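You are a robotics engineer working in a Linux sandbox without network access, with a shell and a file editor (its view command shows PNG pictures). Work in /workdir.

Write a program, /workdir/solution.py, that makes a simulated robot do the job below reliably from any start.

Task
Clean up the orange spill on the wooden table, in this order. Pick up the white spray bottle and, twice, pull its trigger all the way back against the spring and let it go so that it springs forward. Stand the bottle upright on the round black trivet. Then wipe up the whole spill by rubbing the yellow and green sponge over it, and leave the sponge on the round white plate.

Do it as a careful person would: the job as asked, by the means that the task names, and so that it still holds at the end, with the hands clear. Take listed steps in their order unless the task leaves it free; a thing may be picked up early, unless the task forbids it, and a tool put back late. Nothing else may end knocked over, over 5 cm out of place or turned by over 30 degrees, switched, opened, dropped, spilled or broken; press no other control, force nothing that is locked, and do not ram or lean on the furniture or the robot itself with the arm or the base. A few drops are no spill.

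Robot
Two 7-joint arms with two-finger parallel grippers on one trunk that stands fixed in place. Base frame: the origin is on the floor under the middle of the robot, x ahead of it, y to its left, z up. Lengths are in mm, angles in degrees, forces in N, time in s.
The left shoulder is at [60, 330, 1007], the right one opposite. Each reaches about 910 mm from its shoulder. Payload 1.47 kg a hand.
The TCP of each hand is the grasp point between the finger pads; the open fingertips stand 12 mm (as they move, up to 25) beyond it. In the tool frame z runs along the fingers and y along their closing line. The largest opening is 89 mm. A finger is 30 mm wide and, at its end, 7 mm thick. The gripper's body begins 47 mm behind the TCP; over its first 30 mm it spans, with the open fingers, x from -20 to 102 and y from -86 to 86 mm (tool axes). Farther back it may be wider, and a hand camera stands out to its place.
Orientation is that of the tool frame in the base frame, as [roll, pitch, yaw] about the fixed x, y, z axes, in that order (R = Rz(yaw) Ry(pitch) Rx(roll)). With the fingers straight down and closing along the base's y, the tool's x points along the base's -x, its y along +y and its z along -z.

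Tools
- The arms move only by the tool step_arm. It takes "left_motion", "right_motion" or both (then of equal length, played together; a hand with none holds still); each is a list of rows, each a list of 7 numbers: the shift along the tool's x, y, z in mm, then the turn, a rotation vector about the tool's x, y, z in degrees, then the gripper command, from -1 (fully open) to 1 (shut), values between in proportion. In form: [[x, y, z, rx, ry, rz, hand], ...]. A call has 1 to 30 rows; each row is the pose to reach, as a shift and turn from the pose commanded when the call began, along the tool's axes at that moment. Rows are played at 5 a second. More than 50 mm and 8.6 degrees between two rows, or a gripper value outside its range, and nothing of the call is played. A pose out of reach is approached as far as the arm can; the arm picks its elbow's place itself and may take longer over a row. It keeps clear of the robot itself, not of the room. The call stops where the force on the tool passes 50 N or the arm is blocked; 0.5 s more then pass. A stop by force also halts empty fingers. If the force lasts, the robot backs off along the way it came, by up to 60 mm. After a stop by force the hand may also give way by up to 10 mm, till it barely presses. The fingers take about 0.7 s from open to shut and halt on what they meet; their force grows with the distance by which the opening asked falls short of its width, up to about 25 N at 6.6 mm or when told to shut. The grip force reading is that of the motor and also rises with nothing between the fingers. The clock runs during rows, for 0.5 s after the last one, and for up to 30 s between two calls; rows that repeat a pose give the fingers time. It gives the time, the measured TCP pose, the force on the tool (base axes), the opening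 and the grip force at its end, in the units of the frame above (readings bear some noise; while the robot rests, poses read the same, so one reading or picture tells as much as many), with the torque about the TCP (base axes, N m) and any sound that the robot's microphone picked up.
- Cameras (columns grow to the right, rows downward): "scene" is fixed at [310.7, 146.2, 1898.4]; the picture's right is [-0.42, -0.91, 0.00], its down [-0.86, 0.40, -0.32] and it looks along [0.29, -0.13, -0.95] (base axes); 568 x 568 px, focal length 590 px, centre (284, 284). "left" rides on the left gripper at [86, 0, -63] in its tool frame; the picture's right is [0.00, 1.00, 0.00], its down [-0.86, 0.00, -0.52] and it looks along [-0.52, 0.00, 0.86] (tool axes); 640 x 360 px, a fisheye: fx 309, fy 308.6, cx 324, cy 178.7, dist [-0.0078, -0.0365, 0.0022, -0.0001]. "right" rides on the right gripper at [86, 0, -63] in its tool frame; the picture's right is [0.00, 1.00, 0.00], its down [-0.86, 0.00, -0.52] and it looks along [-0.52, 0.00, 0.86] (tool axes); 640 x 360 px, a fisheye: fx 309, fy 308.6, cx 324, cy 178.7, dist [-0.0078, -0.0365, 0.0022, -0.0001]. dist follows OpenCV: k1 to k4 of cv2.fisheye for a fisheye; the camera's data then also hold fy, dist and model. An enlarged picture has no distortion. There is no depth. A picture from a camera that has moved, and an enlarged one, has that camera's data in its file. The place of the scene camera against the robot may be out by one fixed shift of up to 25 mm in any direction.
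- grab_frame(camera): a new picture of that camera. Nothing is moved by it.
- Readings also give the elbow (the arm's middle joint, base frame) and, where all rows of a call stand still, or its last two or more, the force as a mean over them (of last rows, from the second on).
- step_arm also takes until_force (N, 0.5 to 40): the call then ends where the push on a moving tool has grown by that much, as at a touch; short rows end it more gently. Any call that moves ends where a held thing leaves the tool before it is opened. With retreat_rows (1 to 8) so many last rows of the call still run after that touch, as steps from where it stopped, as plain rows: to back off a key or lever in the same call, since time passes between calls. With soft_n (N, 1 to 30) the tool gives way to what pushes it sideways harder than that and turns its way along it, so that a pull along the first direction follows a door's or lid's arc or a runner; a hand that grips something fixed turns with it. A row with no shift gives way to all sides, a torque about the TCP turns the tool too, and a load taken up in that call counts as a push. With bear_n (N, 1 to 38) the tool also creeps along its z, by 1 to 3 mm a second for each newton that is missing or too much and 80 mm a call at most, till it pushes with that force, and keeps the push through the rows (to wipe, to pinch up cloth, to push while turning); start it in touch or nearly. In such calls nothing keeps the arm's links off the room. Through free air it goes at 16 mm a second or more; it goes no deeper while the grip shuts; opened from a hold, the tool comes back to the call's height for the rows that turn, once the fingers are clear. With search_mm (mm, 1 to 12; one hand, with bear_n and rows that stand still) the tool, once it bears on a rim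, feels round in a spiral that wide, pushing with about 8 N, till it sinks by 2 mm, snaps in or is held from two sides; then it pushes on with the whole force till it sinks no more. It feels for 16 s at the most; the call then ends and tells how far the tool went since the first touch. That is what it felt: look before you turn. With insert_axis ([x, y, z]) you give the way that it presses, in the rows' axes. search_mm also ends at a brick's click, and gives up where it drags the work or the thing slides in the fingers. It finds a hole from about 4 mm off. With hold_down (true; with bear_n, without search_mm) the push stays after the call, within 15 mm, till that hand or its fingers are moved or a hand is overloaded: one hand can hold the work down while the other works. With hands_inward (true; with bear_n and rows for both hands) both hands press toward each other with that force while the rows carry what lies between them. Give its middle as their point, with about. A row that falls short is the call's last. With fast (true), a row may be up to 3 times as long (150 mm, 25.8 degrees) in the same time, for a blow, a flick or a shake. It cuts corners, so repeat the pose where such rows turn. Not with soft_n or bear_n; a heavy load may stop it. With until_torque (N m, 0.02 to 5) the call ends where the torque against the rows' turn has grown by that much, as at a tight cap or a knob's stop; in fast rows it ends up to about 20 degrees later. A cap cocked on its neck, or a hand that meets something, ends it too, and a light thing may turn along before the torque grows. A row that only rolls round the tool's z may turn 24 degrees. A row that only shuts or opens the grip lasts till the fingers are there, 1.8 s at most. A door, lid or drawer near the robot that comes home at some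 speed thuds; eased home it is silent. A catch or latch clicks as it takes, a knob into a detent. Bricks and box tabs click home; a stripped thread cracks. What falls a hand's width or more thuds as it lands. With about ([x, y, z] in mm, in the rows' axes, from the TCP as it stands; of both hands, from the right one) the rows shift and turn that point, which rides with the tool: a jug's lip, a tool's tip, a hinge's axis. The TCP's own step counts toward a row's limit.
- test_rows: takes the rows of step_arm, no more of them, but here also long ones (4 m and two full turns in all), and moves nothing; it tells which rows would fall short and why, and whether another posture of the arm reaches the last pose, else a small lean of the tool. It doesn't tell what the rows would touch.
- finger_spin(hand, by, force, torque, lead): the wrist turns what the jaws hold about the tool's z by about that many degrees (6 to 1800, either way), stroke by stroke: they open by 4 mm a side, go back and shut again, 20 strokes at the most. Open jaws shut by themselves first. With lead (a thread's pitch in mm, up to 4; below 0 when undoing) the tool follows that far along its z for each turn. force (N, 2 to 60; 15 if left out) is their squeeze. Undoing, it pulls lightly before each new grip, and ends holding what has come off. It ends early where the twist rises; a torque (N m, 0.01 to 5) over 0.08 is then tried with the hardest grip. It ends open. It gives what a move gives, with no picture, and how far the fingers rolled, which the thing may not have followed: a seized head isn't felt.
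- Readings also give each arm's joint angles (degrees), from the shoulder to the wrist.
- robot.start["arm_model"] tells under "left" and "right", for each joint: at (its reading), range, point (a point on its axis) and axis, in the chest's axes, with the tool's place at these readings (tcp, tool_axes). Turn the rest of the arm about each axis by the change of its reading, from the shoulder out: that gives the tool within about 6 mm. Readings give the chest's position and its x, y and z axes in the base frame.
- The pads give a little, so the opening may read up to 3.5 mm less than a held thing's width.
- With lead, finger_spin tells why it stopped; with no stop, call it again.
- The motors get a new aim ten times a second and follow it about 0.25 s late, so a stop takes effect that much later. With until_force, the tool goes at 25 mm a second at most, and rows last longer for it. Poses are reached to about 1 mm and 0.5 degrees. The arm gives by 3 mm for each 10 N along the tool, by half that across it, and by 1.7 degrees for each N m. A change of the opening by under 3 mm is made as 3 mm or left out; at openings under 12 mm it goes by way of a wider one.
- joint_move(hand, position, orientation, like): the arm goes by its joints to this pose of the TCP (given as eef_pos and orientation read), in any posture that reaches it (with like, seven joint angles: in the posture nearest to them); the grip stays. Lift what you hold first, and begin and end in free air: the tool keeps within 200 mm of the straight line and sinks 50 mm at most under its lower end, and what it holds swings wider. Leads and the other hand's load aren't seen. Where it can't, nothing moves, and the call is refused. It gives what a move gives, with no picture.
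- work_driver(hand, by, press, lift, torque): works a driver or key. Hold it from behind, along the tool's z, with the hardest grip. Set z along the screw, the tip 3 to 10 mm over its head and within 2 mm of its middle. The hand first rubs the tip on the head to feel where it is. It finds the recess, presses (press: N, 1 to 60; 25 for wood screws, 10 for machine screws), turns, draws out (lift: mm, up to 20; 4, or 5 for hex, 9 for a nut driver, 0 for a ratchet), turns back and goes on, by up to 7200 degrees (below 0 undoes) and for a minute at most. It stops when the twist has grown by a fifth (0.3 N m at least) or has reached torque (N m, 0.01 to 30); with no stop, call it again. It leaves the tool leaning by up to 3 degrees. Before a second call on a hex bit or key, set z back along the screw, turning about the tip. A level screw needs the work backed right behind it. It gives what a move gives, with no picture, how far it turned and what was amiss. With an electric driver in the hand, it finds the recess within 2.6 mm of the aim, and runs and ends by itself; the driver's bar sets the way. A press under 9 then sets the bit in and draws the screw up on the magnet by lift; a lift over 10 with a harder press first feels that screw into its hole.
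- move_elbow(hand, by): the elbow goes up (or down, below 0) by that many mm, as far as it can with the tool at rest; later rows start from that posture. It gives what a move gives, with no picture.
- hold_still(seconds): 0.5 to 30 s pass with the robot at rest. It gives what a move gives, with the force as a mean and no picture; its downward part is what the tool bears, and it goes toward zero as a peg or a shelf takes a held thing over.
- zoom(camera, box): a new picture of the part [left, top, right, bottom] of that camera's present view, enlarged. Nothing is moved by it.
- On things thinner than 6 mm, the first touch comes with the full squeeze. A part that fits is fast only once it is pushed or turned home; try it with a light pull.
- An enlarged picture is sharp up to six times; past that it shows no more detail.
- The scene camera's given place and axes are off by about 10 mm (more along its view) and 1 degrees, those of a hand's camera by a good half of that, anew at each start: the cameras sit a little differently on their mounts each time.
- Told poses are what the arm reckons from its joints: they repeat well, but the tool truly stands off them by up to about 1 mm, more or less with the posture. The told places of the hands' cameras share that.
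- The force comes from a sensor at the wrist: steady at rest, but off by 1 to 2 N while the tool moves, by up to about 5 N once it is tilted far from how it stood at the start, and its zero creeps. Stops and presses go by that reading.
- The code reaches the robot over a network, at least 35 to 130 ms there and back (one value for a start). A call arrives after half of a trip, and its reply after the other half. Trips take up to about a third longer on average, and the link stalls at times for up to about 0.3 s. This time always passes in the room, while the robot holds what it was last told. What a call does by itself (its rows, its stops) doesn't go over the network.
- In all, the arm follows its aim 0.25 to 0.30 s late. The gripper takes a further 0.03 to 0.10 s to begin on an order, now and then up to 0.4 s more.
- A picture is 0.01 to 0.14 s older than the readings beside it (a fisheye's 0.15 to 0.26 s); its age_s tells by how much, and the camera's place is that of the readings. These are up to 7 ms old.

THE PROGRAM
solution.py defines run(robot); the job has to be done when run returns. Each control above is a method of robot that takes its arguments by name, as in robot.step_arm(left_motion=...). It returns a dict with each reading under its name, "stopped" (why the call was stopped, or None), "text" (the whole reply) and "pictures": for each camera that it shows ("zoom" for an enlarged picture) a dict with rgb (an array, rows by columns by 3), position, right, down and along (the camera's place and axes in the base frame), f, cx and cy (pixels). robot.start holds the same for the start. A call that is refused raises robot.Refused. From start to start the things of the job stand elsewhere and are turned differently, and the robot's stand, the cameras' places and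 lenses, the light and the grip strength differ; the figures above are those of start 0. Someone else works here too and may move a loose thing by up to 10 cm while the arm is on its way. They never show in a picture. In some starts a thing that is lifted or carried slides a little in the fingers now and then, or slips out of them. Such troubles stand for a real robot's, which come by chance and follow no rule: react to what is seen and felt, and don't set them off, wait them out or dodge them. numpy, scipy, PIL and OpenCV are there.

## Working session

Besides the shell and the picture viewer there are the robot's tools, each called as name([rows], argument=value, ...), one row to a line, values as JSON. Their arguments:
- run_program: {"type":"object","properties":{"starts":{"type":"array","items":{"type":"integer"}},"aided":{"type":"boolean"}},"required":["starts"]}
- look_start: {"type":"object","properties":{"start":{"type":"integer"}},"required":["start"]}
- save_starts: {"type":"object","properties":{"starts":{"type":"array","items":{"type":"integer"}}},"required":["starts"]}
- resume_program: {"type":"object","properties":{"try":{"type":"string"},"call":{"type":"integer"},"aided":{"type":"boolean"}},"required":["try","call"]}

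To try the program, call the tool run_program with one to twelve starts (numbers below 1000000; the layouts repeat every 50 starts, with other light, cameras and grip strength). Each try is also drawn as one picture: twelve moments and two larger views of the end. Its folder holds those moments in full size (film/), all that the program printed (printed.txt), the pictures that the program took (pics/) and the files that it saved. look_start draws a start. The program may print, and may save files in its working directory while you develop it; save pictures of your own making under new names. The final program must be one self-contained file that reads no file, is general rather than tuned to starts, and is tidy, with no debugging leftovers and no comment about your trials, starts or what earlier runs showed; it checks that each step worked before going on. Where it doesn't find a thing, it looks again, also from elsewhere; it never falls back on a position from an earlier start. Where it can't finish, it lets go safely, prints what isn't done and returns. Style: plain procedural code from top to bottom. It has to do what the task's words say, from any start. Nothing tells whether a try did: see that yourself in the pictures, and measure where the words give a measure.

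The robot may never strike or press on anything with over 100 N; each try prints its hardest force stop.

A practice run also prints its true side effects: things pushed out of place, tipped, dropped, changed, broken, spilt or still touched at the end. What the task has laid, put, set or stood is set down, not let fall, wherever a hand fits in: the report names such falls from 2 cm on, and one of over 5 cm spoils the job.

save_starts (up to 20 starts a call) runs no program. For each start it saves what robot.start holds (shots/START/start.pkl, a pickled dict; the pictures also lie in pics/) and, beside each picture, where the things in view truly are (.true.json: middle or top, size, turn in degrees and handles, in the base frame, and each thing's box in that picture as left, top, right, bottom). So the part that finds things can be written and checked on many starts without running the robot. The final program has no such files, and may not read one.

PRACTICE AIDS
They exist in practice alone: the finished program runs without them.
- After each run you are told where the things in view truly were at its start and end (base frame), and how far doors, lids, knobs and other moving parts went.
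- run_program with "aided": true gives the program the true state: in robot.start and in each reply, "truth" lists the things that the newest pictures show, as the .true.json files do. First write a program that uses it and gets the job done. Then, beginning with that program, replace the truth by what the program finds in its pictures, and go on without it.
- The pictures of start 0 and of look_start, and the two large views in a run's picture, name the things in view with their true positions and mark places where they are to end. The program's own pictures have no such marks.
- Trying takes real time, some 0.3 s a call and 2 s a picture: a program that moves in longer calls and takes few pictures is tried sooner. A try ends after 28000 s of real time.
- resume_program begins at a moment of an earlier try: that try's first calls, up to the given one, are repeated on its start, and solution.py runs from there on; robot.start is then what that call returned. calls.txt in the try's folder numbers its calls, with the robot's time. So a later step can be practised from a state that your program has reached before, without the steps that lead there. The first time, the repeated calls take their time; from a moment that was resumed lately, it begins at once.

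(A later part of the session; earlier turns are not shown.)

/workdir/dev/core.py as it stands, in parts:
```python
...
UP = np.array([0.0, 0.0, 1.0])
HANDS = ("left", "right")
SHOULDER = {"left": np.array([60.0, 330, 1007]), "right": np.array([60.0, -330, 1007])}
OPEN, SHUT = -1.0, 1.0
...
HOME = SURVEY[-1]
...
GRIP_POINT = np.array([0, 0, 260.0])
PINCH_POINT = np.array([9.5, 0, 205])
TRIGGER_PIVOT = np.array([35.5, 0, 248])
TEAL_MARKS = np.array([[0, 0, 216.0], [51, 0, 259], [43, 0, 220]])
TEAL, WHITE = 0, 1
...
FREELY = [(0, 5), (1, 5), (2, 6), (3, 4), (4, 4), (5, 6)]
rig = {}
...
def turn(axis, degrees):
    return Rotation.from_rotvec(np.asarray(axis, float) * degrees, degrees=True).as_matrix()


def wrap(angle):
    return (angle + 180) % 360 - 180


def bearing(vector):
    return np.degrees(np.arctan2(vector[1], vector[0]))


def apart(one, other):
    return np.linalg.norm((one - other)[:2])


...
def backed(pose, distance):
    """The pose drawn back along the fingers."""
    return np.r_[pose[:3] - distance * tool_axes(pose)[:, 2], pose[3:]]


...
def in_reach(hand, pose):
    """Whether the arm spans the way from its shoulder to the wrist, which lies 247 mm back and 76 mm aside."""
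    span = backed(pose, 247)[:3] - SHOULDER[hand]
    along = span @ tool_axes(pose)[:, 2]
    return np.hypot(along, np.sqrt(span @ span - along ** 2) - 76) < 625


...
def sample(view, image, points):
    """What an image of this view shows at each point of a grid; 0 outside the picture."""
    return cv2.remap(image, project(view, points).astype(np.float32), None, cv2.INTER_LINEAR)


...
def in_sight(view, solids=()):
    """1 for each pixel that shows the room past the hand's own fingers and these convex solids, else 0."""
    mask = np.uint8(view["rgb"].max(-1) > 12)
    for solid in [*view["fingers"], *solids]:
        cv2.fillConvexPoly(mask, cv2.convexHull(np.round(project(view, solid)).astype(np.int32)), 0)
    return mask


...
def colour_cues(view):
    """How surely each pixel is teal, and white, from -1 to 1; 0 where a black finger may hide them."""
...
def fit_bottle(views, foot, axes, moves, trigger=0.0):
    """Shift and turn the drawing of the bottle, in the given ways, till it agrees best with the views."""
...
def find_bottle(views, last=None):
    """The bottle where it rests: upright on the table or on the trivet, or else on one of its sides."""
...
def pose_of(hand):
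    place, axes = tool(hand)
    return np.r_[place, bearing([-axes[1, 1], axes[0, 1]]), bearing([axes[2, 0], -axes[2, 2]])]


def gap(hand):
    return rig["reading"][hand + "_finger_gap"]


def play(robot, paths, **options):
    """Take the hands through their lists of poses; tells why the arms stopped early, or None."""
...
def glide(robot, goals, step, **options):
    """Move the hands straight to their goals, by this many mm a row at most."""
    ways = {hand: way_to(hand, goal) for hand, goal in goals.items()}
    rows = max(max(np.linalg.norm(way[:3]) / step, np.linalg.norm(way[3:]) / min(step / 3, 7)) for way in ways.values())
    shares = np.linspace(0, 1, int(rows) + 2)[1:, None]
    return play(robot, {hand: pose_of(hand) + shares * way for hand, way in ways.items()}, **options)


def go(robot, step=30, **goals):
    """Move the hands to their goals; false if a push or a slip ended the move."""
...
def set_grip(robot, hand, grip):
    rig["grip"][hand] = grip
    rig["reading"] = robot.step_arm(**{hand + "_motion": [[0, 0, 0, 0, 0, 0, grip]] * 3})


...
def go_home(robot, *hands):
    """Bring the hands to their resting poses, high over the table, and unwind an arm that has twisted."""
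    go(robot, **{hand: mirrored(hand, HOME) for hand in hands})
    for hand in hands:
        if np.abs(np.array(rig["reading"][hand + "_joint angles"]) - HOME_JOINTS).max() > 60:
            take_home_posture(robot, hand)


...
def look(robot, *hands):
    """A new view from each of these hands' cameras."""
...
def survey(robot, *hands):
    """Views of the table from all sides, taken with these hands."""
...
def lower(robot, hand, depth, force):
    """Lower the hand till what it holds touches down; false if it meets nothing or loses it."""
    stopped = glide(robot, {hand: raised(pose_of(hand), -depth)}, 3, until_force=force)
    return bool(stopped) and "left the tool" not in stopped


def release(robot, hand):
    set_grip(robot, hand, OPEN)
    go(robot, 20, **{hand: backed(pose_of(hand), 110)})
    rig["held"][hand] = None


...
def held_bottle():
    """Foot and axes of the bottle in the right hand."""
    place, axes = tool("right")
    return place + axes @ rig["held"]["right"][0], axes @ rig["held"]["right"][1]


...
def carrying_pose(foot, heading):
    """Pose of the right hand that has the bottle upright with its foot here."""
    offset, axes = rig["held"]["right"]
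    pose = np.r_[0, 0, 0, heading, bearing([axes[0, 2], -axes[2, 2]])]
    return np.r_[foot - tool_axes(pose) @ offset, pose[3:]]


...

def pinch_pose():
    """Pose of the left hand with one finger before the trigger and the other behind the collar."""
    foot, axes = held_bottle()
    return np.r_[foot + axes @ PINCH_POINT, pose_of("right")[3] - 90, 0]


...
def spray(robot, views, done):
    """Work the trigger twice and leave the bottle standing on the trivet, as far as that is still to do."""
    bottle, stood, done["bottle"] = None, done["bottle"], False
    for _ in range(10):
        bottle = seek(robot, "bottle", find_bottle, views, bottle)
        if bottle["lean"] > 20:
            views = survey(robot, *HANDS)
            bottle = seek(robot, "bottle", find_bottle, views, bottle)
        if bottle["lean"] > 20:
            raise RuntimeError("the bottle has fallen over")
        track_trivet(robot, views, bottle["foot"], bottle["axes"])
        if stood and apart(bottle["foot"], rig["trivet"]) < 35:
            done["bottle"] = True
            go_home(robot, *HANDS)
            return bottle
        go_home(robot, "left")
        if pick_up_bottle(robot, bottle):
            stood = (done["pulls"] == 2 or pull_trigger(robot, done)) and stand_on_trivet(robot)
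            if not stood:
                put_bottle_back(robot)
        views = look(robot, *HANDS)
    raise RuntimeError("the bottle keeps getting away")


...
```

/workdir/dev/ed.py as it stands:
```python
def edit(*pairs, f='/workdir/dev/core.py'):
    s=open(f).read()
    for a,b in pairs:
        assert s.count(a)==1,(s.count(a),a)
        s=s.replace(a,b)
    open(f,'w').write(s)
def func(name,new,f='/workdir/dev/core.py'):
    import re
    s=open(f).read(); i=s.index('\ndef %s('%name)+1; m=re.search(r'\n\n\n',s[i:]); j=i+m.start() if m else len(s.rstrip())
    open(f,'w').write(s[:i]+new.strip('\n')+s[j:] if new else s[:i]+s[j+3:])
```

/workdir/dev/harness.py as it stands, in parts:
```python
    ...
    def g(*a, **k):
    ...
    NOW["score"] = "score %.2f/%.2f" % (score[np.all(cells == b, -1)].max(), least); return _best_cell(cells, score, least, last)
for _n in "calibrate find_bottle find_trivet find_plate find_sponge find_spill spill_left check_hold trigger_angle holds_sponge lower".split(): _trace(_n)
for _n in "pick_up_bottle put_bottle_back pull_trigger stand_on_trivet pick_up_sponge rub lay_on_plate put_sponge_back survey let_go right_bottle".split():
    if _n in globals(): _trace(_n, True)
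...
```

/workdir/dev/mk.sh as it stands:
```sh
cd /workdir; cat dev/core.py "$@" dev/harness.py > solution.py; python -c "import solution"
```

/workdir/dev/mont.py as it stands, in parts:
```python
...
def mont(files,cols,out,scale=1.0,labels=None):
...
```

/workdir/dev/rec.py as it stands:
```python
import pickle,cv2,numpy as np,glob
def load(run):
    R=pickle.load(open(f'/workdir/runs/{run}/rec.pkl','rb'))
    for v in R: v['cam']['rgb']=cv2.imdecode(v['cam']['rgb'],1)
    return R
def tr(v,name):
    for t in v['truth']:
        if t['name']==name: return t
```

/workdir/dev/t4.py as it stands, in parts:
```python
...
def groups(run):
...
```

```bash
cd /workdir && grep -l 'held thing left' runs/*/log.txt runs/*/printed.txt; f=$(grep -l 'stopped in row 14 (right hand): the held' runs/*/log.txt); echo $f; cut -c1-220 $f | head -60; ls runs | wc -l
```

```text
runs/006_start2/log.txt
runs/011_start54/log.txt
runs/013_start107/log.txt
runs/014_start152/log.txt
runs/016_start168/log.txt
runs/006_start2/log.txt
left [64.3, -29.3, -24.2, 107.6, -11.8, 99.2, -139.0] [180.0, 0.1, -180.0]
right [50.3, -11.6, -14.0, 81.4, -2.9, 109.7, -144.3] [179.9, 0.1, 180.0]
go left [349.0, 179.0, 1250.0, -180.0, 90.0] err [0.1, -0.3, -0.5, 0.0, 0.0] None [65.0, -21.2, -24.7, 87.3, -9.4, 111.8, -141.8] elbow [54.0, 395.0, 1297.1] F [0.0, -0.2, -0.2] T [0.02, 0.0, -0.01] gap 88.7 t 1.2
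go right [369.0, -131.0, 1250.0, 180.0, 90.0] err [-0.1, -0.1, 0.6, 0.0, 0.0] None [50.3, -11.1, -14.0, 80.2, -2.8, 110.5, -144.4] elbow [65.9, -343.1, 1303.9] F [0.2, 0.0, 0.0] T [-0.01, 0.02, 0.0] gap 88.7 t 1.2
go left [380.0, 220.0, 1230.0, -170.0, 90.0] err [-0.2, 0.5, 0.2, 0.2, -0.1] None [60.9, -22.0, -28.4, 90.7, -10.8, 108.6, -139.0] elbow [49.0, 401.0, 1295.8] F [-0.2, 0.1, 0.0] T [-0.01, -0.04, -0.01] gap 88.7 t 2.5
go right [380.0, -220.0, 1230.0, 170.0, 90.0] err [-0.3, 0.5, -0.2, 0.2, 0.0] None [45.1, -19.8, -18.2, 91.2, -6.2, 107.5, -144.2] elbow [35.1, -379.0, 1300.0] F [-0.1, 0.1, -0.2] T [-0.01, -0.01, -0.02] gap 88.7 t 2.5
go left [420.0, 250.0, 1230.0, -100.0, 80.0] err [-0.1, -0.1, 0.2, -0.3, 0.2] None [45.7, -15.8, -30.5, 87.1, 1.9, 105.6, -83.8] elbow [54.1, 374.9, 1301.1] F [0.1, 0.0, 0.0] T [-0.02, 0.01, -0.01] gap 88.7 t 5.6
go right [420.0, -250.0, 1230.0, 100.0, 80.0] err [0.3, -0.5, 0.0, -0.2, 0.4] None [31.6, -13.9, -20.3, 86.8, 5.0, 106.0, -86.6] elbow [50.0, -356.9, 1302.9] F [-0.1, 0.2, 0.1] T [-0.02, -0.01, -0.01] gap 88.7 t 5.6
go left [380.0, 250.0, 1250.0, -20.0, 45.0] err [0.3, -0.1, -0.3, 0.0, -0.1] None [14.5, -55.7, -2.3, 132.1, 4.3, 58.8, -8.1] elbow [-145.1, 385.0, 1214.9] F [0.5, -0.3, 0.1] T [0.03, 0.05, -0.01] gap 88.7 t 9.0
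go right [380.0, -250.0, 1250.0, 20.0, 45.0] err [-0.4, -0.6, 0.1, -0.2, -0.0] None [5.1, -55.6, 1.8, 131.8, 12.6, 60.1, -14.8] elbow [-152.0, -346.9, 1216.1] F [0.4, -0.6, -0.2] T [0.08, 0.02, 0.05] gap 88.7 t 9.0
go left [450.0, 330.0, 1200.0, -60.0, 45.0] err [0.1, 0.7, 0.0, 0.1, 0.1] None [44.1, -44.5, -42.9, 118.9, 8.1, 69.3, -57.6] elbow [-42.9, 480.0, 1243.1] F [0.2, -0.3, -0.1] T [0.04, -0.01, -0.02] gap 88.7 t 10.9
go right [450.0, -330.0, 1200.0, 60.0, 45.0] err [0.2, 0.7, 0.7, 0.1, -0.1] None [32.3, -37.8, -37.5, 118.6, 18.4, 71.3, -66.2] elbow [-47.0, -435.2, 1264.1] F [-0.1, 0.0, 0.1] T [0.01, -0.01, -0.02] gap 88.7 t 10.9
go left [380.0, 250.0, 1250.0, -20.0, 45.0] err [-0.2, -0.3, 0.2, -0.1, -0.0] None [14.7, -55.7, -2.3, 132.0, 4.1, 59.0, -8.1] elbow [-144.8, 386.0, 1216.0] F [0.2, -0.1, 0.1] T [0.02, 0.02, 0.0] gap 88.7 t 13.0
go right [380.0, -250.0, 1250.0, 20.0, 45.0] err [0.9, -0.2, -0.5, -0.0, 0.2] None [5.1, -55.3, 1.9, 131.7, 12.4, 60.1, -15.1] elbow [-151.1, -346.9, 1216.9] F [0.1, -0.4, 0.1] T [0.05, 0.02, 0.02] gap 88.7 t 13.0
  SEE home 13.0 bottle [723.0, -52.0, 995.0] 82.0 0 trig -0.0 sponge [557.0, 49.0, 876.0] 892.0 trivet [640.0, -352.0, 869.0] plate [597.0, 369.0, 870.0]
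spill [693.194511   104.75778697] [ 215  211   83   68 4591]
go right [714.0, -119.0, 1191.0, 82.0, 45.0] err [-2.4, 2.1, -1.4, 0.1, -0.1] None [-6.9, 48.5, 39.0, 28.3, 12.2, 89.5, -64.0] elbow [309.1, -327.0, 1170.0] F [0.0, 0.7, -0.2] T [-0.04, 0.0, -0.02] gap 88.7 t 17.4
  SEE pre 17.4 bottle [723.0, -52.0, 995.0] 82.0 0 trig -0.0 sponge [557.0, 49.0, 876.0] 892.0 trivet [640.0, -352.0, 869.0] plate [597.0, 369.0, 870.0]
go right [718.0, -84.0, 1155.0, 82.0, 45.0] err [1.4, -1.2, 1.8, -0.1, 0.2] None [-6.8, 47.1, 38.8, 37.6, 12.8, 81.6, -64.7] elbow [304.9, -326.1, 1176.8] F [0.1, 0.3, 0.2] T [-0.03, 0.02, -0.01] gap 88.7 t 18.3
go right [723.0, -49.0, 1120.0, 82.0, 45.0] err [-0.0, -0.2, 1.0, 0.2, -0.1] None [-6.6, 45.5, 39.0, 47.8, 13.6, 72.3, -66.2] elbow [299.9, -324.0, 1183.0] F [0.1, 0.3, 0.6] T [-0.07, 0.01, -0.01] gap 88.7 t 19.5
  SEE at 19.5 bottle [723.0, -52.0, 995.0] 82.0 0 trig -0.0 sponge [557.0, 49.0, 876.0] 892.0 trivet [640.0, -352.0, 869.0] plate [597.0, 369.0, 870.0]
grip right 1 gap 24.1 27.9 F [0.2, -0.2, -0.2] [0.1, 0.5, 0.1] T [0.01, -0.02, 0.01] [-0.04, 0.03, -0.04] None
go right [723.0, -49.0, 1160.0, 82.0, 45.0] err [-0.9, 0.0, -2.3, 0.0, -0.1] None [2.3, 55.6, 40.8, 21.0, 5.7, 86.3, -60.3] elbow [321.9, -284.9, 1140.0] F [-0.2, 0.5, -7.8] T [-0.06, -0.01, -0.02] gap 24.1 t 22.8
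  SEE lifted 22.8 bottle [722.0, -51.0, 998.0] 82.0 0 trig -0.0 sponge [557.0, 49.0, 876.0] 892.0 trivet [640.0, -352.0, 869.0] plate [597.0, 369.0, 870.0]
go right [540.0, -90.0, 1160.0, 45.0, 45.0] err [1.0, -1.0, 2.7, -0.1, 0.2] None [-39.3, -27.4, 48.5, 117.3, 57.1, 52.1, -57.2] elbow [4.0, -234.0, 1283.2] F [0.0, -0.5, -7.8] T [-0.01, 0.01, 0.0] gap 24.1 t 26.1
  SEE presented 26.1 bottle [541.0, -90.0, 1003.0] 45.0 1 trig -0.0 sponge [557.0, 49.0, 876.0] 892.0 trivet [640.0, -352.0, 869.0] plate [597.0, 369.0, 870.0]
go left [442.0, -5.0, 1073.0, -45.0, 0.0] err [-0.4, 1.1, -0.4, 0.3, -0.0] None [62.9, 5.1, -26.6, 156.1, -8.7, -71.1, 5.1] elbow [114.0, 276.0, 1294.9] F [0.9, -0.7, -0.6] T [-0.06, -0.07, -0.03] gap 88.7 t 28.9
  SEE pinpre 28.9 bottle [541.0, -90.0, 1003.0] 45.0 1 trig -0.0 sponge [557.0, 49.0, 876.0] 892.0 trivet [640.0, -352.0, 869.0] plate [597.0, 369.0, 870.0]
go left [535.0, -97.0, 1072.0, -45.0, 0.0] err [-0.2, -1.5, 0.0, -0.1, -0.0] None [59.3, 24.0, -23.3, 128.4, -8.2, -62.0, 13.1] elbow [161.1, 200.0, 1255.0] F [0.6, -0.4, 0.1] T [0.02, 0.0, -0.04] gap 88.7 t 32.1
grip left 1 gap 52.4 27.3 F [-2.5, 1.2, 0.0] [3.1, -1.8, -7.3] T [0.04, -0.09, 0.11] [-0.11, -0.2, -0.13] None
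  SEE  33.7 bottle [542.0, -94.0, 1004.0] 45.0 0 trig 20.0 sponge [557.0, 49.0, 876.0] 892.0 trivet [640.0, -352.0, 869.0] plate [597.0, 369.0, 870.0]
grip left -1 gap 88.4 0.0 F [0.6, -0.5, 0.1] [0.1, -0.2, -7.9] T [0.02, 0.0, -0.02] [-0.02, 0.08, 0.01] None
  SEE  35.2 bottle [545.0, -86.0, 1003.0] 45.0 4 trig -0.0 sponge [557.0, 49.0, 876.0] 892.0 trivet [640.0, -352.0, 869.0] plate [597.0, 369.0, 870.0]
grip left 1 gap 53.0 27.5 F [0.1, 2.2, 0.1] [0.5, -2.9, -7.8] T [-0.02, 0.04, -0.16] [-0.18, -0.03, 0.15] None
  SEE  36.9 bottle [544.0, -91.0, 1003.0] 46.0 2 trig 20.0 sponge [557.0, 49.0, 876.0] 892.0 trivet [640.0, -352.0, 869.0] plate [597.0, 369.0, 870.0]
grip left -1 gap 88.4 0.1 F [0.9, -0.4, 0.2] [0.3, -0.3, -8.0] T [0.02, 0.0, -0.06] [-0.01, 0.08, 0.03] None
  SEE  38.4 bottle [546.0, -86.0, 1003.0] 46.0 4 trig -0.0 sponge [557.0, 49.0, 876.0] 892.0 trivet [640.0, -352.0, 869.0] plate [597.0, 369.0, 870.0]
go left [443.0, -6.0, 1072.0, -45.0, 0.0] err [0.6, 0.9, -0.1, -0.1, -0.0] None [59.9, 5.5, -24.2, 155.5, -9.8, -71.2, 5.6] elbow [117.0, 275.2, 1293.9] F [0.8, -0.8, 0.1] T [0.02, -0.01, -0.01] gap 88.4 t 40.8
go left [380.0, 250.0, 1200.0, -20.0, 45.0] err [-1.3, -0.4, 0.4, 0.4, -0.2] None [8.5, -60.2, 0.9, 142.3, 10.1, 53.5, -13.0] elbow [-166.0, 363.1, 1197.8] F [0.6, -0.3, 0.1] T [0.03, 0.06, -0.01] gap 88.4 t 43.4
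go right [640.0, -352.0, 1160.0, 10.0, 45.0] err [-27.0, 72.0, 1.3, 9.8, -0.3] stopped in row 14 (right hand): the held thing left the tool; the commanded pose is now the measured one [-52.2, -20.9, 46.3, 116.7, 47.8, 42
  SEE over trivet 46.8 bottle [607.0, -234.0, 995.0] 23.0 1 trig -0.0 sponge [557.0, 49.0, 876.0] 892.0 trivet [640.0, -353.0, 869.0] plate [597.0, 369.0, 870.0]
SLIP t: 46.8
left_eef_pos: [379.1, 248.9, 1200.1]
left_orientation: [-179.9, -45.1, -19.7]
left_force: [0.5, -0.3, 0.0]
left_torque: [0.03, 0.03, 0.01]
left_finger_gap: 88.4
left_finger_force: 0.0
left_joint angles: [8.5, -60.0, 1.0, 142.2, 10.1, 53.5, -13.0]
left_elbow: [-164.9, 363.0, 1199.0]
right_eef_pos: [613.0, -280.0, 1161.3]
right_orientation: [179.6, -45.3, 20.1]
right_force: [0.4, -0.7, -0.2]
right_torque: [0.08, 0.03, 0.06]
right_finger_gap: 0.0
right_finger_force: 22.3
right_joint angles: [-52.2, -20.9, 46.3, 116.7, 47.8, 42.2, -48.2]
right_elbow: [47.0, -251.0, 1294.0]
right joints allow a turn about the tool's z of: [230.0, -130.0]
chest position: [0.1, 0.2, 1006.9]
95
```

```bash
cd /workdir && cp dev/core.py dev/core_v2.py && python - <<'EOF'
import sys; sys.path.insert(0,'dev')
from ed import *
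edit(("PINCH_POINT = np.array([9.5, 0, 205])\n", "PINCH_POINT = np.array([9.5, 0, 205])\nNECK_POINT = np.array([0, 0, 181.0])\n"),
('''def pinch_pose():
''','''def raising_path(hand, bottle):
    """Poses of a hand that has the fallen bottle by its neck and tips it up about the edge of its foot."""
    edge, heading = np.r_[bottle["foot"][:2], rig["table"]], bearing(bottle["axes"][:, 2])
    neck = turn(UP, -heading) @ (bottle["foot"] + bottle["axes"] @ NECK_POINT - edge)
    off = wrap(bearing(edge - SHOULDER[hand]) - heading)
    shares = np.linspace(0, 1, 50)
    headings = heading + (off - np.clip(off, -35, 35)) * shares ** 2
    return [np.r_[edge + turn(UP, heading) @ turn([0, -1, 0], 90 * share) @ neck + 6 * share * UP,
                  heading, 90 - 90 * share] for share, heading in zip(shares, headings)]


def raise_bottle(robot, bottle):
    """Stand the fallen bottle up again with the hand that has more room for it."""
    hands = [hand for hand in HANDS if all(in_reach(hand, pose) for pose in raising_path(hand, bottle))]
    if not hands:
        raise RuntimeError("the bottle has fallen out of reach")
    hand = max(hands, key=lambda hand: apart(bottle["foot"], SHOULDER[hand]))
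    for distance in (180, 70):
        go(robot, **{hand: backed(raising_path(hand, bottle)[0], distance)})
        bottle = fit_bottle(look(robot, *HANDS), bottle["foot"], bottle["axes"], FREELY)
    path = raising_path(hand, bottle)
    if bottle["match"] > 0.5 and not glide(robot, {hand: path[0]}, 5, until_force=8):
        set_grip(robot, hand, SHUT)
        if gap(hand) > 20:
            play(robot, {hand: path})
            lower(robot, hand, 25, 4)
    release(robot, hand)
    go(robot, **{hand: np.r_[pose_of(hand)[:2], HOME[2], pose_of(hand)[3:]]})
    go_home(robot, hand)


def pinch_pose():
'''),
('''        if bottle["lean"] > 20:
            raise RuntimeError("the bottle has fallen over")
''','''        if bottle["lean"] > 20:
            raise_bottle(robot, bottle)
            views, bottle, stood = look(robot, *HANDS), None, False
            continue
'''))
EOF
sed -i 's/let_go right_bottle/let_go raise_bottle/; s/"calibrate find_bottle /"calibrate fit_free find_bottle /' dev/harness.py; sed -i 's/calibrate fit_free /calibrate /' dev/harness.py; sh dev/mk.sh; grep -n 'step_arm\|hold_still' runs/016_start162/calls.txt | sed -n 38,50p | cut -c1-100
```

```text
61:61 82.4 s step_arm
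62:62 83.8 s step_arm
63:63 85.4 s step_arm
64:64 86.5 s hold_still
65:65 88.2 s step_arm
66:66 90.0 s step_arm
67:67 91.1 s hold_still
70:70 93.5 s step_arm
71:71 98.5 s step_arm
72:72 99.6 s hold_still
75:75 102.4 s step_arm
76:76 103.5 s hold_still
79:79 106.2 s step_arm
```

resume_program(try="016_start162", call=66, aided=true)

```text
start 162: the program ran to its end; ended at 383 s after 223 calls; force stops 0; side effects: spray tipped; spray on the floor; spray was dropped, not set down; sponge was laid on the spill, not wiped over it; picture: runs/017_start162/film.png
truly, at the start (base frame, mm): spray bottle middle [562.0, -162.0, 995.0], turned -94.0 degrees; spray bottle trigger middle [564.0, -125.0, 1085.0], turned to -0.0 degrees (shut 0.0, open 20.0); trivet middle [760.0, -384.0, 869.0], turned 172.0 degrees; sponge middle [523.0, 106.0, 876.0]; side plate middle [542.0, 303.0, 870.0], turned 22.0 degrees
truly, at the end (base frame, mm): spray bottle middle [447.0, -235.0, 27.0], turned -174.0 degrees; trivet middle [745.0, -379.0, 869.0], turned 174.0 degrees; sponge middle [523.0, 106.0, 876.0]; side plate middle [542.0, 303.0, 870.0], turned 22.0 degrees
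truly, parts that move: spray bottle trigger turns from 0 (shut) to 20 (open) degrees: -0 at the start, -0 to 20 on the way, -0 at the end
Stopped because the bottle is out of reach. Not done: pull the trigger twice; stand the bottle on the trivet; wipe up the spill; leave the sponge on the plate
```

resume_program(try="016_start167", call=65, aided=true)

```text
start 167: the program ran to its end; ended at 141 s after 38 calls; force stops 0; side effects: spray tipped; salt dish was pushed out of place; spray was dropped, not set down; sponge was laid on the spill, not wiped over it; spray bottle was let fall 9 cm into its place; picture: runs/018_start167/film.png
truly, at the start (base frame, mm): spray bottle middle [661.0, -171.0, 995.0], turned -105.0 degrees; spray bottle trigger middle [670.0, -135.0, 1085.0], turned to -0.0 degrees (shut 0.0, open 20.0); trivet middle [594.0, -435.0, 869.0], turned 107.0 degrees; sponge middle [517.0, -96.0, 876.0]; side plate middle [545.0, 240.0, 870.0], turned -87.0 degrees
truly, at the end (base frame, mm): spray bottle middle [715.0, -40.0, 887.0], turned 171.0 degrees; spray bottle trigger middle [766.0, 43.0, 885.0], turned to -0.0 degrees (shut 0.0, open 20.0); trivet middle [594.0, -435.0, 869.0], turned 107.0 degrees; sponge middle [517.0, -96.0, 876.0]; side plate middle [545.0, 240.0, 870.0], turned -87.0 degrees
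truly, parts that move: spray bottle trigger turns from 0 (shut) to 20 (open) degrees: -0 at the start, -0 to 20 on the way, -0 at the end
Stopped because the bottle has fallen out of reach. Not done: pull the trigger twice; stand the bottle on the trivet; wipe up the spill; leave the sponge on the plate
```

```bash
cd /workdir && sed -n '14,95p' runs/017_start162/log.txt | cut -c1-200; tail -8 runs/018_start167/log.txt | cut -c1-200
```

```text
   .17 t110 s l [440, 260, 1249, -35, 28] j[2, -50, -3, 138, 44, 45, -55] F[0.2, -0.3, 0.0] gap 88.8/0.0  
   .17 t110 s r [440, -260, 1250, 35, 28] j[2, -50, -3, 138, 43, 45, -54] F[-1.5, -0.2, -0.4] gap 88.8/0.2  
< survey [view view view view view view view view]  
< calibrate {left:[6.4, -5.7, -0.7, -0.4, -0.1, 0.2] right:[7.9, -2.4, -4.4, -0.4, 0.6, -0.3]} 860.7  
< find_spill spill([652.  50. 861.] n 1161 size [66. 82.  0.] lvl 0.55)  
< find_bottle bottle(foot [ 378.8 -354.3  931.8] yaw -82 lean 99.8 m 0.55 s 2266)  truth [616.0, -421.0, 887.0] 12.0 91 
> survey call 20
   .21 t121 s l [440, 260, 1251, -35, 28] j[2, -50, -3, 138, 43, 46, -54] F[0.3, -0.2, 0.2] gap 88.8/0.1  
   .21 t121 s r [440, -260, 1251, 35, 28] j[2, -50, -4, 137, 43, 46, -54] F[-1.4, -0.5, -0.6] gap 88.8/0.1  
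   .22 t126 s l [379, 220, 1250, -170, 90] j[38, -17, -14, 85, -4, 111, -147] F[-0.1, 0.4, 0.0] gap 88.8/0.0  
   .22 t126 s r [379, -220, 1249, 170, 90] j[38, -17, -14, 86, -4, 111, -146] F[0.2, -0.3, 0.6] gap 88.8/0.0  
   .26 t130 s l [451, 250, 1230, -110, 55] j[21, -1, -30, 79, 34, 116, -108] F[-0.3, -0.1, 0.0] gap 88.8/0.1  
   .26 t130 s r [450, -250, 1231, 110, 55] j[22, -1, -31, 79, 34, 116, -108] F[-1.2, 0.0, 0.2] gap 88.8/0.2  
   .30 t133 s l [560, 300, 1250, -65, 25] j[15, -8, -34, 101, 61, 82, -91] F[0.2, -0.4, 0.0] gap 88.8/0.0  
   .30 t133 s r [560, -301, 1250, 65, 25] j[16, -8, -34, 101, 61, 82, -90] F[-2.3, -0.2, -0.5] gap 88.8/0.1  
   .34 t136 s l [440, 260, 1249, -35, 28] j[0, -50, -2, 138, 45, 46, -56] F[-0.1, -0.3, 0.0] gap 88.8/0.0  
   .34 t136 s r [439, -260, 1249, 35, 28] j[0, -50, -2, 138, 45, 46, -56] F[-1.4, -0.7, -0.3] gap 88.8/0.0  
< survey [view view view view view view view view]  
< find_bottle bottle(foot [ 378.3 -354.9  936.3] yaw -81 lean 100.8 m 0.55 s 2285)  truth [616.0, -421.0, 887.0] 12.0 91 
> raise_bottle call 37
   .38 t142 s r [554, -325, 1081, 9, 90] j[-18, 3, 20, 95, -1, 82, -8] F[-0.1, 0.1, 0.5] gap 88.8/0.1  
   .42 t146 s r [546, -322, 981, 7, 90] j[-18, 3, 19, 112, -1, 66, -5] F[0.1, -0.4, 0.7] gap 88.8/0.1  
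   .46 t150 s r [542, -335, 927, 19, 90] j[-18, 5, 18, 118, -2, 58, -19] F[0.1, -0.2, 0.6] gap 88.8/0.1  
   .47 t152 s r [542, -335, 926, 19, 90] j[-18, 5, 18, 118, -2, 57, -19] F[-0.7, 0.1, 1.1] gap 0.0/23.3  
   .48 t154 s r [542, -335, 927, 20, 90] j[-18, 5, 18, 118, -2, 57, -19] F[0.2, -0.4, 0.2] gap 88.8/0.1  
   .49 t156 s r [542, -335, 1037, 20, 90] j[-18, 1, 18, 105, 0, 75, -20] F[0.0, -0.5, 0.3] gap 88.8/0.0  
   .50 t158 s r [543, -334, 1250, 19, 90] j[-12, 18, 18, 45, -7, 118, -17] F[0.2, -0.3, 0.4] gap 88.8/0.0  
   .51 t160 s r [440, -259, 1250, 35, 28] j[-10, -50, 3, 136, 52, 52, -60] F[-1.6, -0.6, -0.3] gap 88.8/0.3  
< raise_bottle None  
< find_bottle bottle(foot [ 379.6 -355.9  888.7] yaw -75 lean 90.0 m 0.66 s 692)  truth [617.0, -400.0, 887.0] 4.0 91 
> survey call 54
   .55 t163 s l [440, 260, 1250, -35, 28] j[0, -50, -2, 137, 45, 47, -56] F[0.1, -0.1, 0.0] gap 88.8/0.1  
   .55 t163 s r [440, -260, 1250, 35, 28] j[-11, -50, 3, 137, 53, 52, -61] F[-1.5, -0.4, -0.4] gap 88.8/0.1  
   .56 t168 s l [380, 220, 1250, -170, 90] j[35, -16, -12, 85, -4, 111, -147] F[-0.3, 0.2, -0.1] gap 88.8/0.0  
   .56 t168 s r [380, -220, 1250, 170, 90] j[22, -16, -2, 85, -1, 111, -150] F[0.4, -0.1, 0.7] gap 88.8/0.0  
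   .60 t172 s l [450, 251, 1231, -110, 55] j[19, -1, -28, 80, 34, 115, -108] F[-0.7, -0.2, 0.5] gap 88.8/0.1  
   .60 t172 s r [450, -251, 1230, 110, 55] j[8, -1, -17, 79, 34, 116, -108] F[-1.5, -0.2, 0.4] gap 88.8/0.2  
   .64 t175 s l [560, 300, 1250, -65, 25] j[13, -8, -32, 101, 61, 82, -91] F[-0.3, -0.6, -0.2] gap 88.8/0.1  
   .64 t175 s r [560, -299, 1249, 65, 25] j[1, -8, -21, 101, 62, 83, -92] F[-1.9, -0.3, -0.6] gap 88.8/0.1  
   .68 t178 s l [440, 260, 1250, -35, 28] j[0, -50, -2, 137, 45, 47, -56] F[0.3, -0.3, -0.1] gap 88.8/0.0  
   .68 t178 s r [440, -260, 1250, 35, 28] j[-9, -50, 2, 137, 51, 51, -60] F[-1.3, -0.4, -0.5] gap 88.8/0.1  
< survey [view view view view view view view view]  
< find_bottle bottle(foot [ 394.1 -393.7  923.9] yaw -63 lean 91.4 m 0.67 s 2836)  truth [617.0, -400.0, 887.0] 4.0 91 
> raise_bottle call 71
   .72 t185 s r [555, -311, 1100, 27, 90] j[-21, 4, 24, 91, -2, 85, -24] F[0.2, -0.1, 0.8] gap 88.8/0.0  
   .76 t188 s r [559, -318, 1005, 37, 90] j[-21, 5, 24, 106, -2, 70, -35] F[0.4, -0.2, 0.9] gap 88.8/0.0  
   .80 t193 s r [555, -315, 928, 32, 90] j[-20, 8, 23, 115, -3, 58, -28] F[0.1, -0.3, 1.2] gap 88.8/0.6  
   .81 t195 s r [557, -315, 936, 32, 89] j[-20, 7, 23, 115, -3, 58, -28] F[-0.9, -0.3, 12.4] gap 0.0/22.3  
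   .82 t198 s r [557, -315, 937, 32, 89] j[-20, 7, 23, 115, -3, 58, -28] F[0.2, -0.3, 0.6] gap 88.8/0.0  
   .83 t199 s r [556, -315, 1039, 32, 90] j[-20, 4, 22, 101, -1, 76, -30] F[0.1, -0.7, 0.4] gap 88.8/0.2  
   .84 t200 s r [556, -316, 1046, 32, 89] j[-20, 3, 22, 100, -1, 76, -30] F[-0.1, -0.6, 0.4] gap 88.8/0.2  
   .85 t202 s r [555, -315, 1250, 32, 89] j[-11, 22, 23, 40, -9, 118, -26] F[0.2, -0.4, 0.2] gap 88.8/0.0  
   .86 t205 s r [440, -260, 1250, 35, 28] j[-17, -50, 6, 136, 57, 56, -63] F[-1.7, -0.6, -0.8] gap 88.8/0.0  
< raise_bottle None  
< find_bottle bottle(foot [ 382.1 -345.2  902.6] yaw 94 lean 92.3 m 0.68 s 831)  truth [610.0, -362.0, 887.0] 3.0 91 
> survey call 89
   .90 t207 s l [439, 260, 1250, -35, 28] j[0, -50, -2, 138, 45, 47, -56] F[0.2, -0.2, -0.1] gap 88.8/0.1  
   .90 t207 s r [440, -260, 1250, 35, 28] j[-18, -50, 6, 136, 57, 56, -63] F[-1.5, -0.6, -0.4] gap 88.8/0.0  
   .91 t212 s l [381, 219, 1250, -170, 90] j[35, -16, -12, 85, -3, 111, -147] F[-0.1, -0.2, -0.6] gap 88.8/0.1  
   .91 t212 s r [380, -221, 1249, 171, 90] j[13, -16, 4, 86, 1, 110, -153] F[0.0, -0.3, 0.4] gap 88.8/0.1  
   .95 t216 s l [450, 250, 1229, -110, 55] j[19, -1, -28, 79, 34, 116, -108] F[-0.2, -0.4, 0.3] gap 88.8/0.1  
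   .95 t216 s r [450, -250, 1231, 110, 55] j[0, -1, -9, 79, 34, 116, -108] F[-1.1, 0.3, 0.4] gap 88.8/0.1  
   .99 t220 s l [560, 300, 1250, -65, 25] j[12, -8, -31, 101, 61, 82, -91] F[0.4, -0.8, 0.0] gap 88.8/0.0  
   .99 t220 s r [560, -300, 1250, 65, 25] j[-7, -7, -14, 101, 64, 84, -92] F[-1.7, -0.5, -0.5] gap 88.8/0.1  
   .103 t222 s l [440, 261, 1250, -35, 28] j[-2, -50, -2, 137, 46, 48, -57] F[0.4, -0.3, 0.4] gap 88.8/0.1  
   .103 t222 s r [440, -260, 1250, 35, 28] j[-16, -50, 6, 136, 56, 55, -62] F[-1.7, -1.0, -0.5] gap 88.8/0.0  
< survey [view view view view view view view view]  
< find_bottle bottle(foot [ 407.6 -388.4  968.8] yaw -54 lean 103.9 m 0.72 s 3452)  truth [610.0, -362.0, 887.0] 3.0 91 
> raise_bottle call 106
   .107 t229 s r [550, -283, 1106, 37, 90] j[-24, 4, 30, 90, -2, 86, -30] F[0.1, -0.5, 0.6] gap 88.8/0.2  
   .111 t232 s r [556, -284, 997, 40, 90] j[-23, 5, 29, 107, -2, 69, -32] F[0.1, -0.2, 0.7] gap 88.8/0.0  
   .115 t237 s r [547, -280, 927, 32, 90] j[-21, 7, 28, 117, -4, 57, -23] F[-0.4, 0.3, 2.3] gap 89.2/0.1 STOP stopped in row 16 (right hand): the force on the tool changed by as much as was asked; the
   .116 t238 s r [547, -280, 927, 32, 90] j[-21, 7, 28, 116, -4, 57, -23] F[-0.2, 0.4, 2.1] gap 89.2/0.2  
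   .117 t240 s r [548, -280, 1037, 32, 90] j[-21, 3, 28, 102, -1, 75, -26] F[0.0, -0.2, 0.6] gap 88.8/0.0  
   .118 t242 s r [548, -279, 1249, 32, 90] j[-9, 22, 28, 41, -12, 119, -21] F[0.1, -0.4, 0.6] gap 88.8/0.1  
   .119 t245 s r [440, -260, 1250, 35, 28] j[-19, -50, 7, 136, 58, 58, -64] F[-1.7, -0.7, -0.6] gap 88.8/0.0  
< raise_bottle None  
< find_bottle bottle(foot [ 380.7 -332.6  914.3] yaw 91 lean 95.1 m 0.69 s 826)  truth [610.0, -362.0, 887.0] 3.0 91 
> survey call 122
   .123 t248 s l [440, 260, 1250, -35, 28] j[-2, -50, -2, 137, 46, 48, -57] F[0.2, -0.4, -0.1] gap 88.8/0.1  
   .123 t248 s r [440, -260, 1250, 35, 28] j[-19, -50, 7, 136, 58, 57, -64] F[-1.2, -0.5, -0.7] gap 88.8/0.0  
   .124 t253 s l [380, 221, 1251, -170, 90] j[33, -16, -10, 85, -3, 111, -148] F[-0.1, -0.1, 0.2] gap 88.8/0.1  
< survey [view view view view view view view view]  
< find_bottle bottle(foot [ 690.8 -171.   893. ] yaw -9 lean 91.5 m 0.79 s 5177)  truth [715.0, -40.0, 887.0] -9.0 91 
> raise_bottle call 37
> let_go call 37
   .38 t141 s l [439, 260, 1250, -35, 28] j[0, -50, -2, 138, 45, 46, -55] F[-1.0, -0.5, 0.1] gap 88.8/0.0  
   .38 t141 s r [439, -260, 1250, 35, 28] j[-1, -50, -2, 137, 45, 47, -55] F[-0.4, 0.9, 0.2] gap 88.8/0.1  
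< let_go None  
Stopped because the bottle has fallen out of reach. Not done: pull the trigger twice; stand the bottle on the trivet; wipe up the spill; leave the sponge on the plate
```

View /workdir/runs/017_start162/film.png

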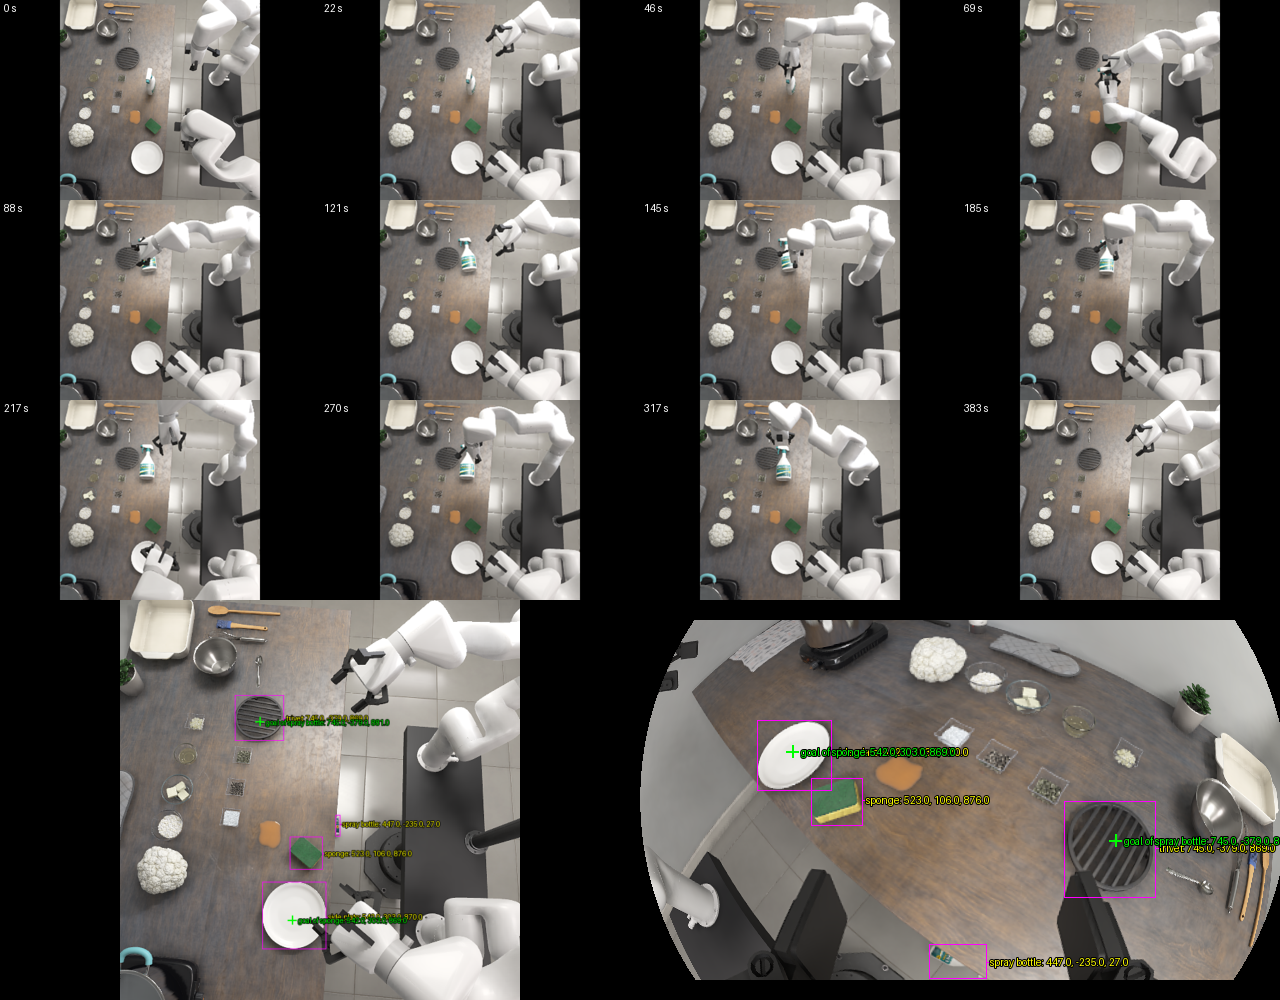

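```bash
cd /workdir && cat dev/t4.py | head -40; cat dev/t5.py | head -40; cat dev/mont.py
```

```text
import sys; sys.path.insert(0,'/workdir/dev')
from core import *
import core
import rec, pickle, glob, os, time
from multiprocessing import Pool
def groups(run):
    R=rec.load(run); rig.update(pickle.load(open(f'/workdir/runs/{run}/cal.pkl','rb')))
    GN={}; T={}; G=[]; last=None
    for v in R:
        for t in v['truth']: T[t['name']]=t
        rig['reading']=v['r']
        v['raw']=mounted(dict(v['cam'],hand=v['name'],fingers=finger_solids(v['name'])),rig['mount'][v['name']]); v['view']=dict(v['raw'],rgb=np.uint8(np.clip(v['raw']['rgb']*GN.setdefault(v['name'],colour_gains(v['raw']))+0.5,0,255)))
        if last and (v['call']==last['call']+1 or (v['tag']==last['tag']=='survey' and v['call']<=last['call']+3)): G[-1]['v'].append(v)
        else: G.append(dict(tag=v['tag'],v=[v],call=v['call']))
        G[-1]['T']=dict(T); G[-1]['views']=[x['view'] for x in G[-1]['v']]; last=v
    return G
SC={}
_b=core.best_cell
def bc(cells,score,least,last=None):
    best=np.unravel_index(score.argmax(),score.shape); m=score.copy(); m[np.linalg.norm(cells-cells[best],axis=-1)<60]=0; SC['s']='%.2f/%.2f'%(score.max(),m.max()); return _b(cells,score,-9,last)
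core.best_cell=bc
def one(run):
    s=run[4:].ljust(8); s2=' '*8
    for g in groups(run):
        if g['tag'] in('wipe','lay_on_plate','survey'):
            s+=' |P%s %2.0f %s'%(g['tag'][:2],apart(find_plate(g['views']),np.array(g['T']['side plate']['centre'])),SC['s'])
        if g['tag'] in('wipe','pick_up_sponge','survey'):
            t=np.array(g['T']['sponge']['centre'])
            s2+=' |S%s %2.0f %s'%(g['tag'][:2],apart(find_sponge(g['views'],t[2]-876)['top'],t),SC['s'][:4])
    return s+'\n'+s2
if __name__=='__main__':
    runs=sorted(os.path.basename(p) for p in glob.glob('runs/01[01]_*'))
    for s in Pool(2).map(one,runs): print(s)
import sys; sys.path.insert(0,'/workdir/dev')
from t4 import *
from mont import mont
ims=[];labs=[]
def draw(view,foot,axes):
    im=view['rgb'][...,::-1].copy()
    for c,p in BOTTLE_PARTS:
        cv2.polylines(im,[cv2.convexHull(np.round(project(view,foot+p@axes.T)).astype(np.int32))],True,(0,0,255) if c==TEAL else (0,255,0))
    return im
if __name__=='__main__':
  for run in sys.argv[1:]:
    G=groups(run); g=G[-1]; t=g['T']['spray bottle']
    foot,axes=np.array(t['centre'])-135*UP,turn(UP,t['yaw']+180)
    b=fit_bottle(g['views'],foot,axes,ON_FOOT); print(run,b['match'],b['score'],b['foot'],t['centre'])
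    print([np.round(bottle_score([v],b['foot'],b['axes']),2).tolist() for v in g['views']])
    for v in g['views'][1::2]: ims.append(draw(v,b['foot'],b['axes']))
  mont(ims,4,'/tmp/m.png',0.7)
import cv2,numpy as np,sys
def mont(files,cols,out,scale=1.0,labels=None):
    ims=[]
    for i,f in enumerate(files):
        im=cv2.imread(f) if isinstance(f,str) else f.copy()
        if scale!=1: im=cv2.resize(im,None,fx=scale,fy=scale,interpolation=cv2.INTER_AREA if scale<1 else cv2.INTER_CUBIC)
        if labels: cv2.putText(im,str(labels[i]),(5,20),0,0.7,(0,0,255),2)
        ims.append(im)
    h=max(i.shape[0] for i in ims); w=max(i.shape[1] for i in ims)
    rows=(len(ims)+cols-1)//cols
    M=np.zeros((rows*h,cols*w,3),np.uint8)
    for i,im in enumerate(ims):
        M[i//cols*h:i//cols*h+im.shape[0],i%cols*w:i%cols*w+im.shape[1]]=im
    cv2.imwrite(out,M)
```

```bash
cd /workdir && cat > dev/l1.py <<'EOF'
import sys; sys.path.insert(0,'/workdir/dev')
from t5 import *
# plan views of the lying bottle's face, in its own coordinates
out=[]
for run in ('016_start162','016_start167'):
    G=groups(run); g=G[-1]; b=find_bottle(g['views']); print(b['foot'],b['axes'].round(2),g['T']['spray bottle'])
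    side=np.sign(b['axes'][2,1])
    x,z=np.meshgrid(np.arange(-70,70,0.5),np.arange(290,-20,-0.5))
    P=b['foot']+np.stack([x,0*x+26*side,z],-1)@b['axes'].T
    d=sorted(g['views'],key=lambda v:-in_sight(v).astype(float).mean()*0-sample(v,in_sight(v),P).mean()/np.linalg.norm(v['eye']-b['foot'])*((v['eye']-b['foot'])[2]/np.linalg.norm(v['eye']-b['foot'])))[:3]
    for v in d:
        out.append(sample(v,v['rgb'],P)[...,::-1].copy())
    c=sample(d[0],colour_cues(d[0]).astype(np.float32),P); out.append(np.uint8(np.dstack([c[...,0],c[...,1],c[...,1]])*127+127))
mont(out,8,'/tmp/m.png',0.8)
EOF
python dev/l1.py
```

```text
[ 379.93529013 -373.18611672  926.87155211] [[ 0.21 -0.16  0.96]
 [-0.96  0.15  0.24]
 [-0.18 -0.98 -0.13]] {'name': 'spray bottle', 'centre': [616.0, -421.0, 887.0], 'size': [111.0, 58.0, 270.0], 'yaw': -168.0, 'tilt': 91, 'foot_top_z': [855.0, 920.0]}
[ 692.69581704 -172.16334078  892.62354967] [[ 0.99 -0.07  0.15]
 [-0.15 -0.01  0.99]
 [-0.07 -1.   -0.02]] {'name': 'spray bottle', 'centre': [715.0, -40.0, 887.0], 'size': [111.0, 58.0, 270.0], 'yaw': 171.0, 'tilt': 91, 'foot_top_z': [855.0, 920.0]}
```

View /tmp/m.png

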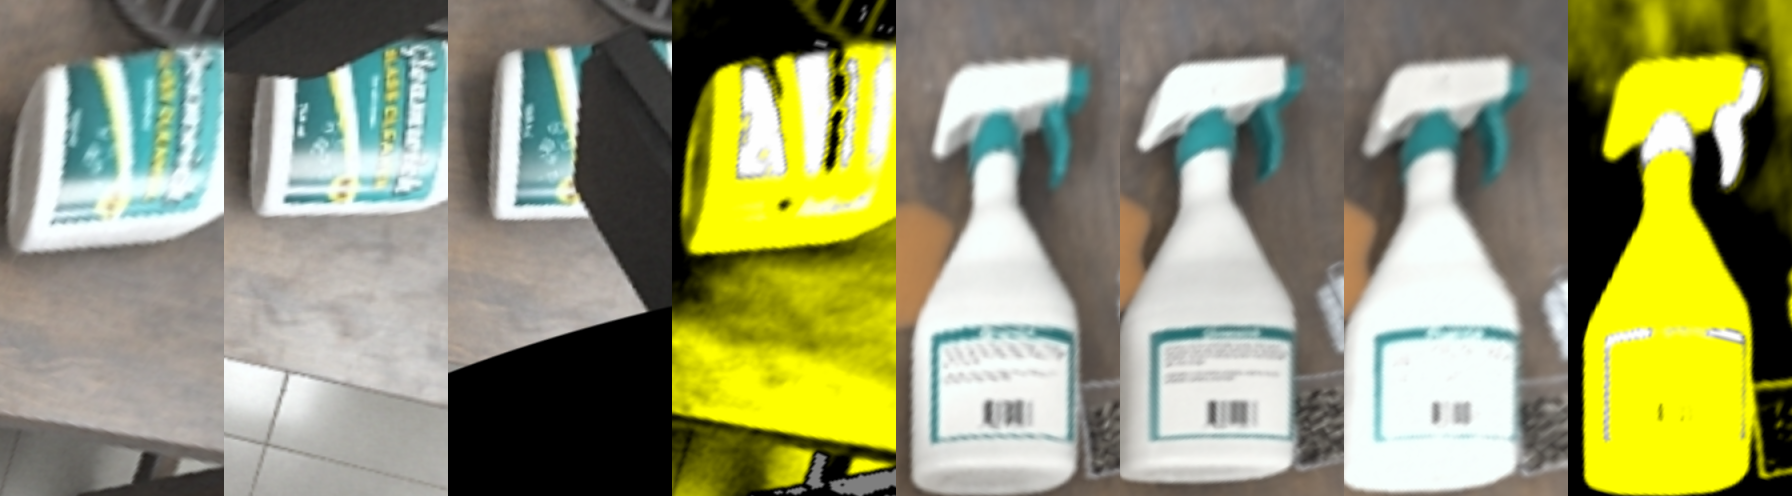

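```bash
cd /workdir && cat > dev/x_topple.py <<'EOF'

# ======== test: topple the bottle on its way to the trivet, then survey
def dev_run(robot):
    rng = np.random.default_rng(int(abs(robot.start["left_eef_pos"][0]) * 10) + 1)
    def fake_pull(robot, done):
        foot = held_bottle()[0]; way = rig["trivet"] - foot
        goal = foot + way * [1, 1, 0] * rng.uniform(0, max(1 - 150 / np.linalg.norm(way[:2]), 0))
        heading = bearing(goal - SHOULDER["right"]) + rng.uniform(-20, 35)
        go(robot, 15, right=carrying_pose(goal, heading)); lower(robot, "right", 50, 3)
        set_grip(robot, "right", OPEN); rig["held"]["right"] = None
        side = rng.choice([-1, 1]); p = pose_of("right")
        go(robot, 15, right=p + np.r_[side * 140 * turn(UP, heading)[:, 1], 0, 0])
        go(robot, right=backed(pose_of("right"), 110))
        print("FAKE TOPPLED call", NOW["call"])
        look(robot, *HANDS); survey(robot, *HANDS)
        raise KeyError
    globals()["pull_trigger"] = fake_pull
    try: real_run(robot)
    except KeyError: print("toppled")
real_run = run
EOF
sh dev/mk.sh dev/x_topple.py
```

```text
(no output)
```

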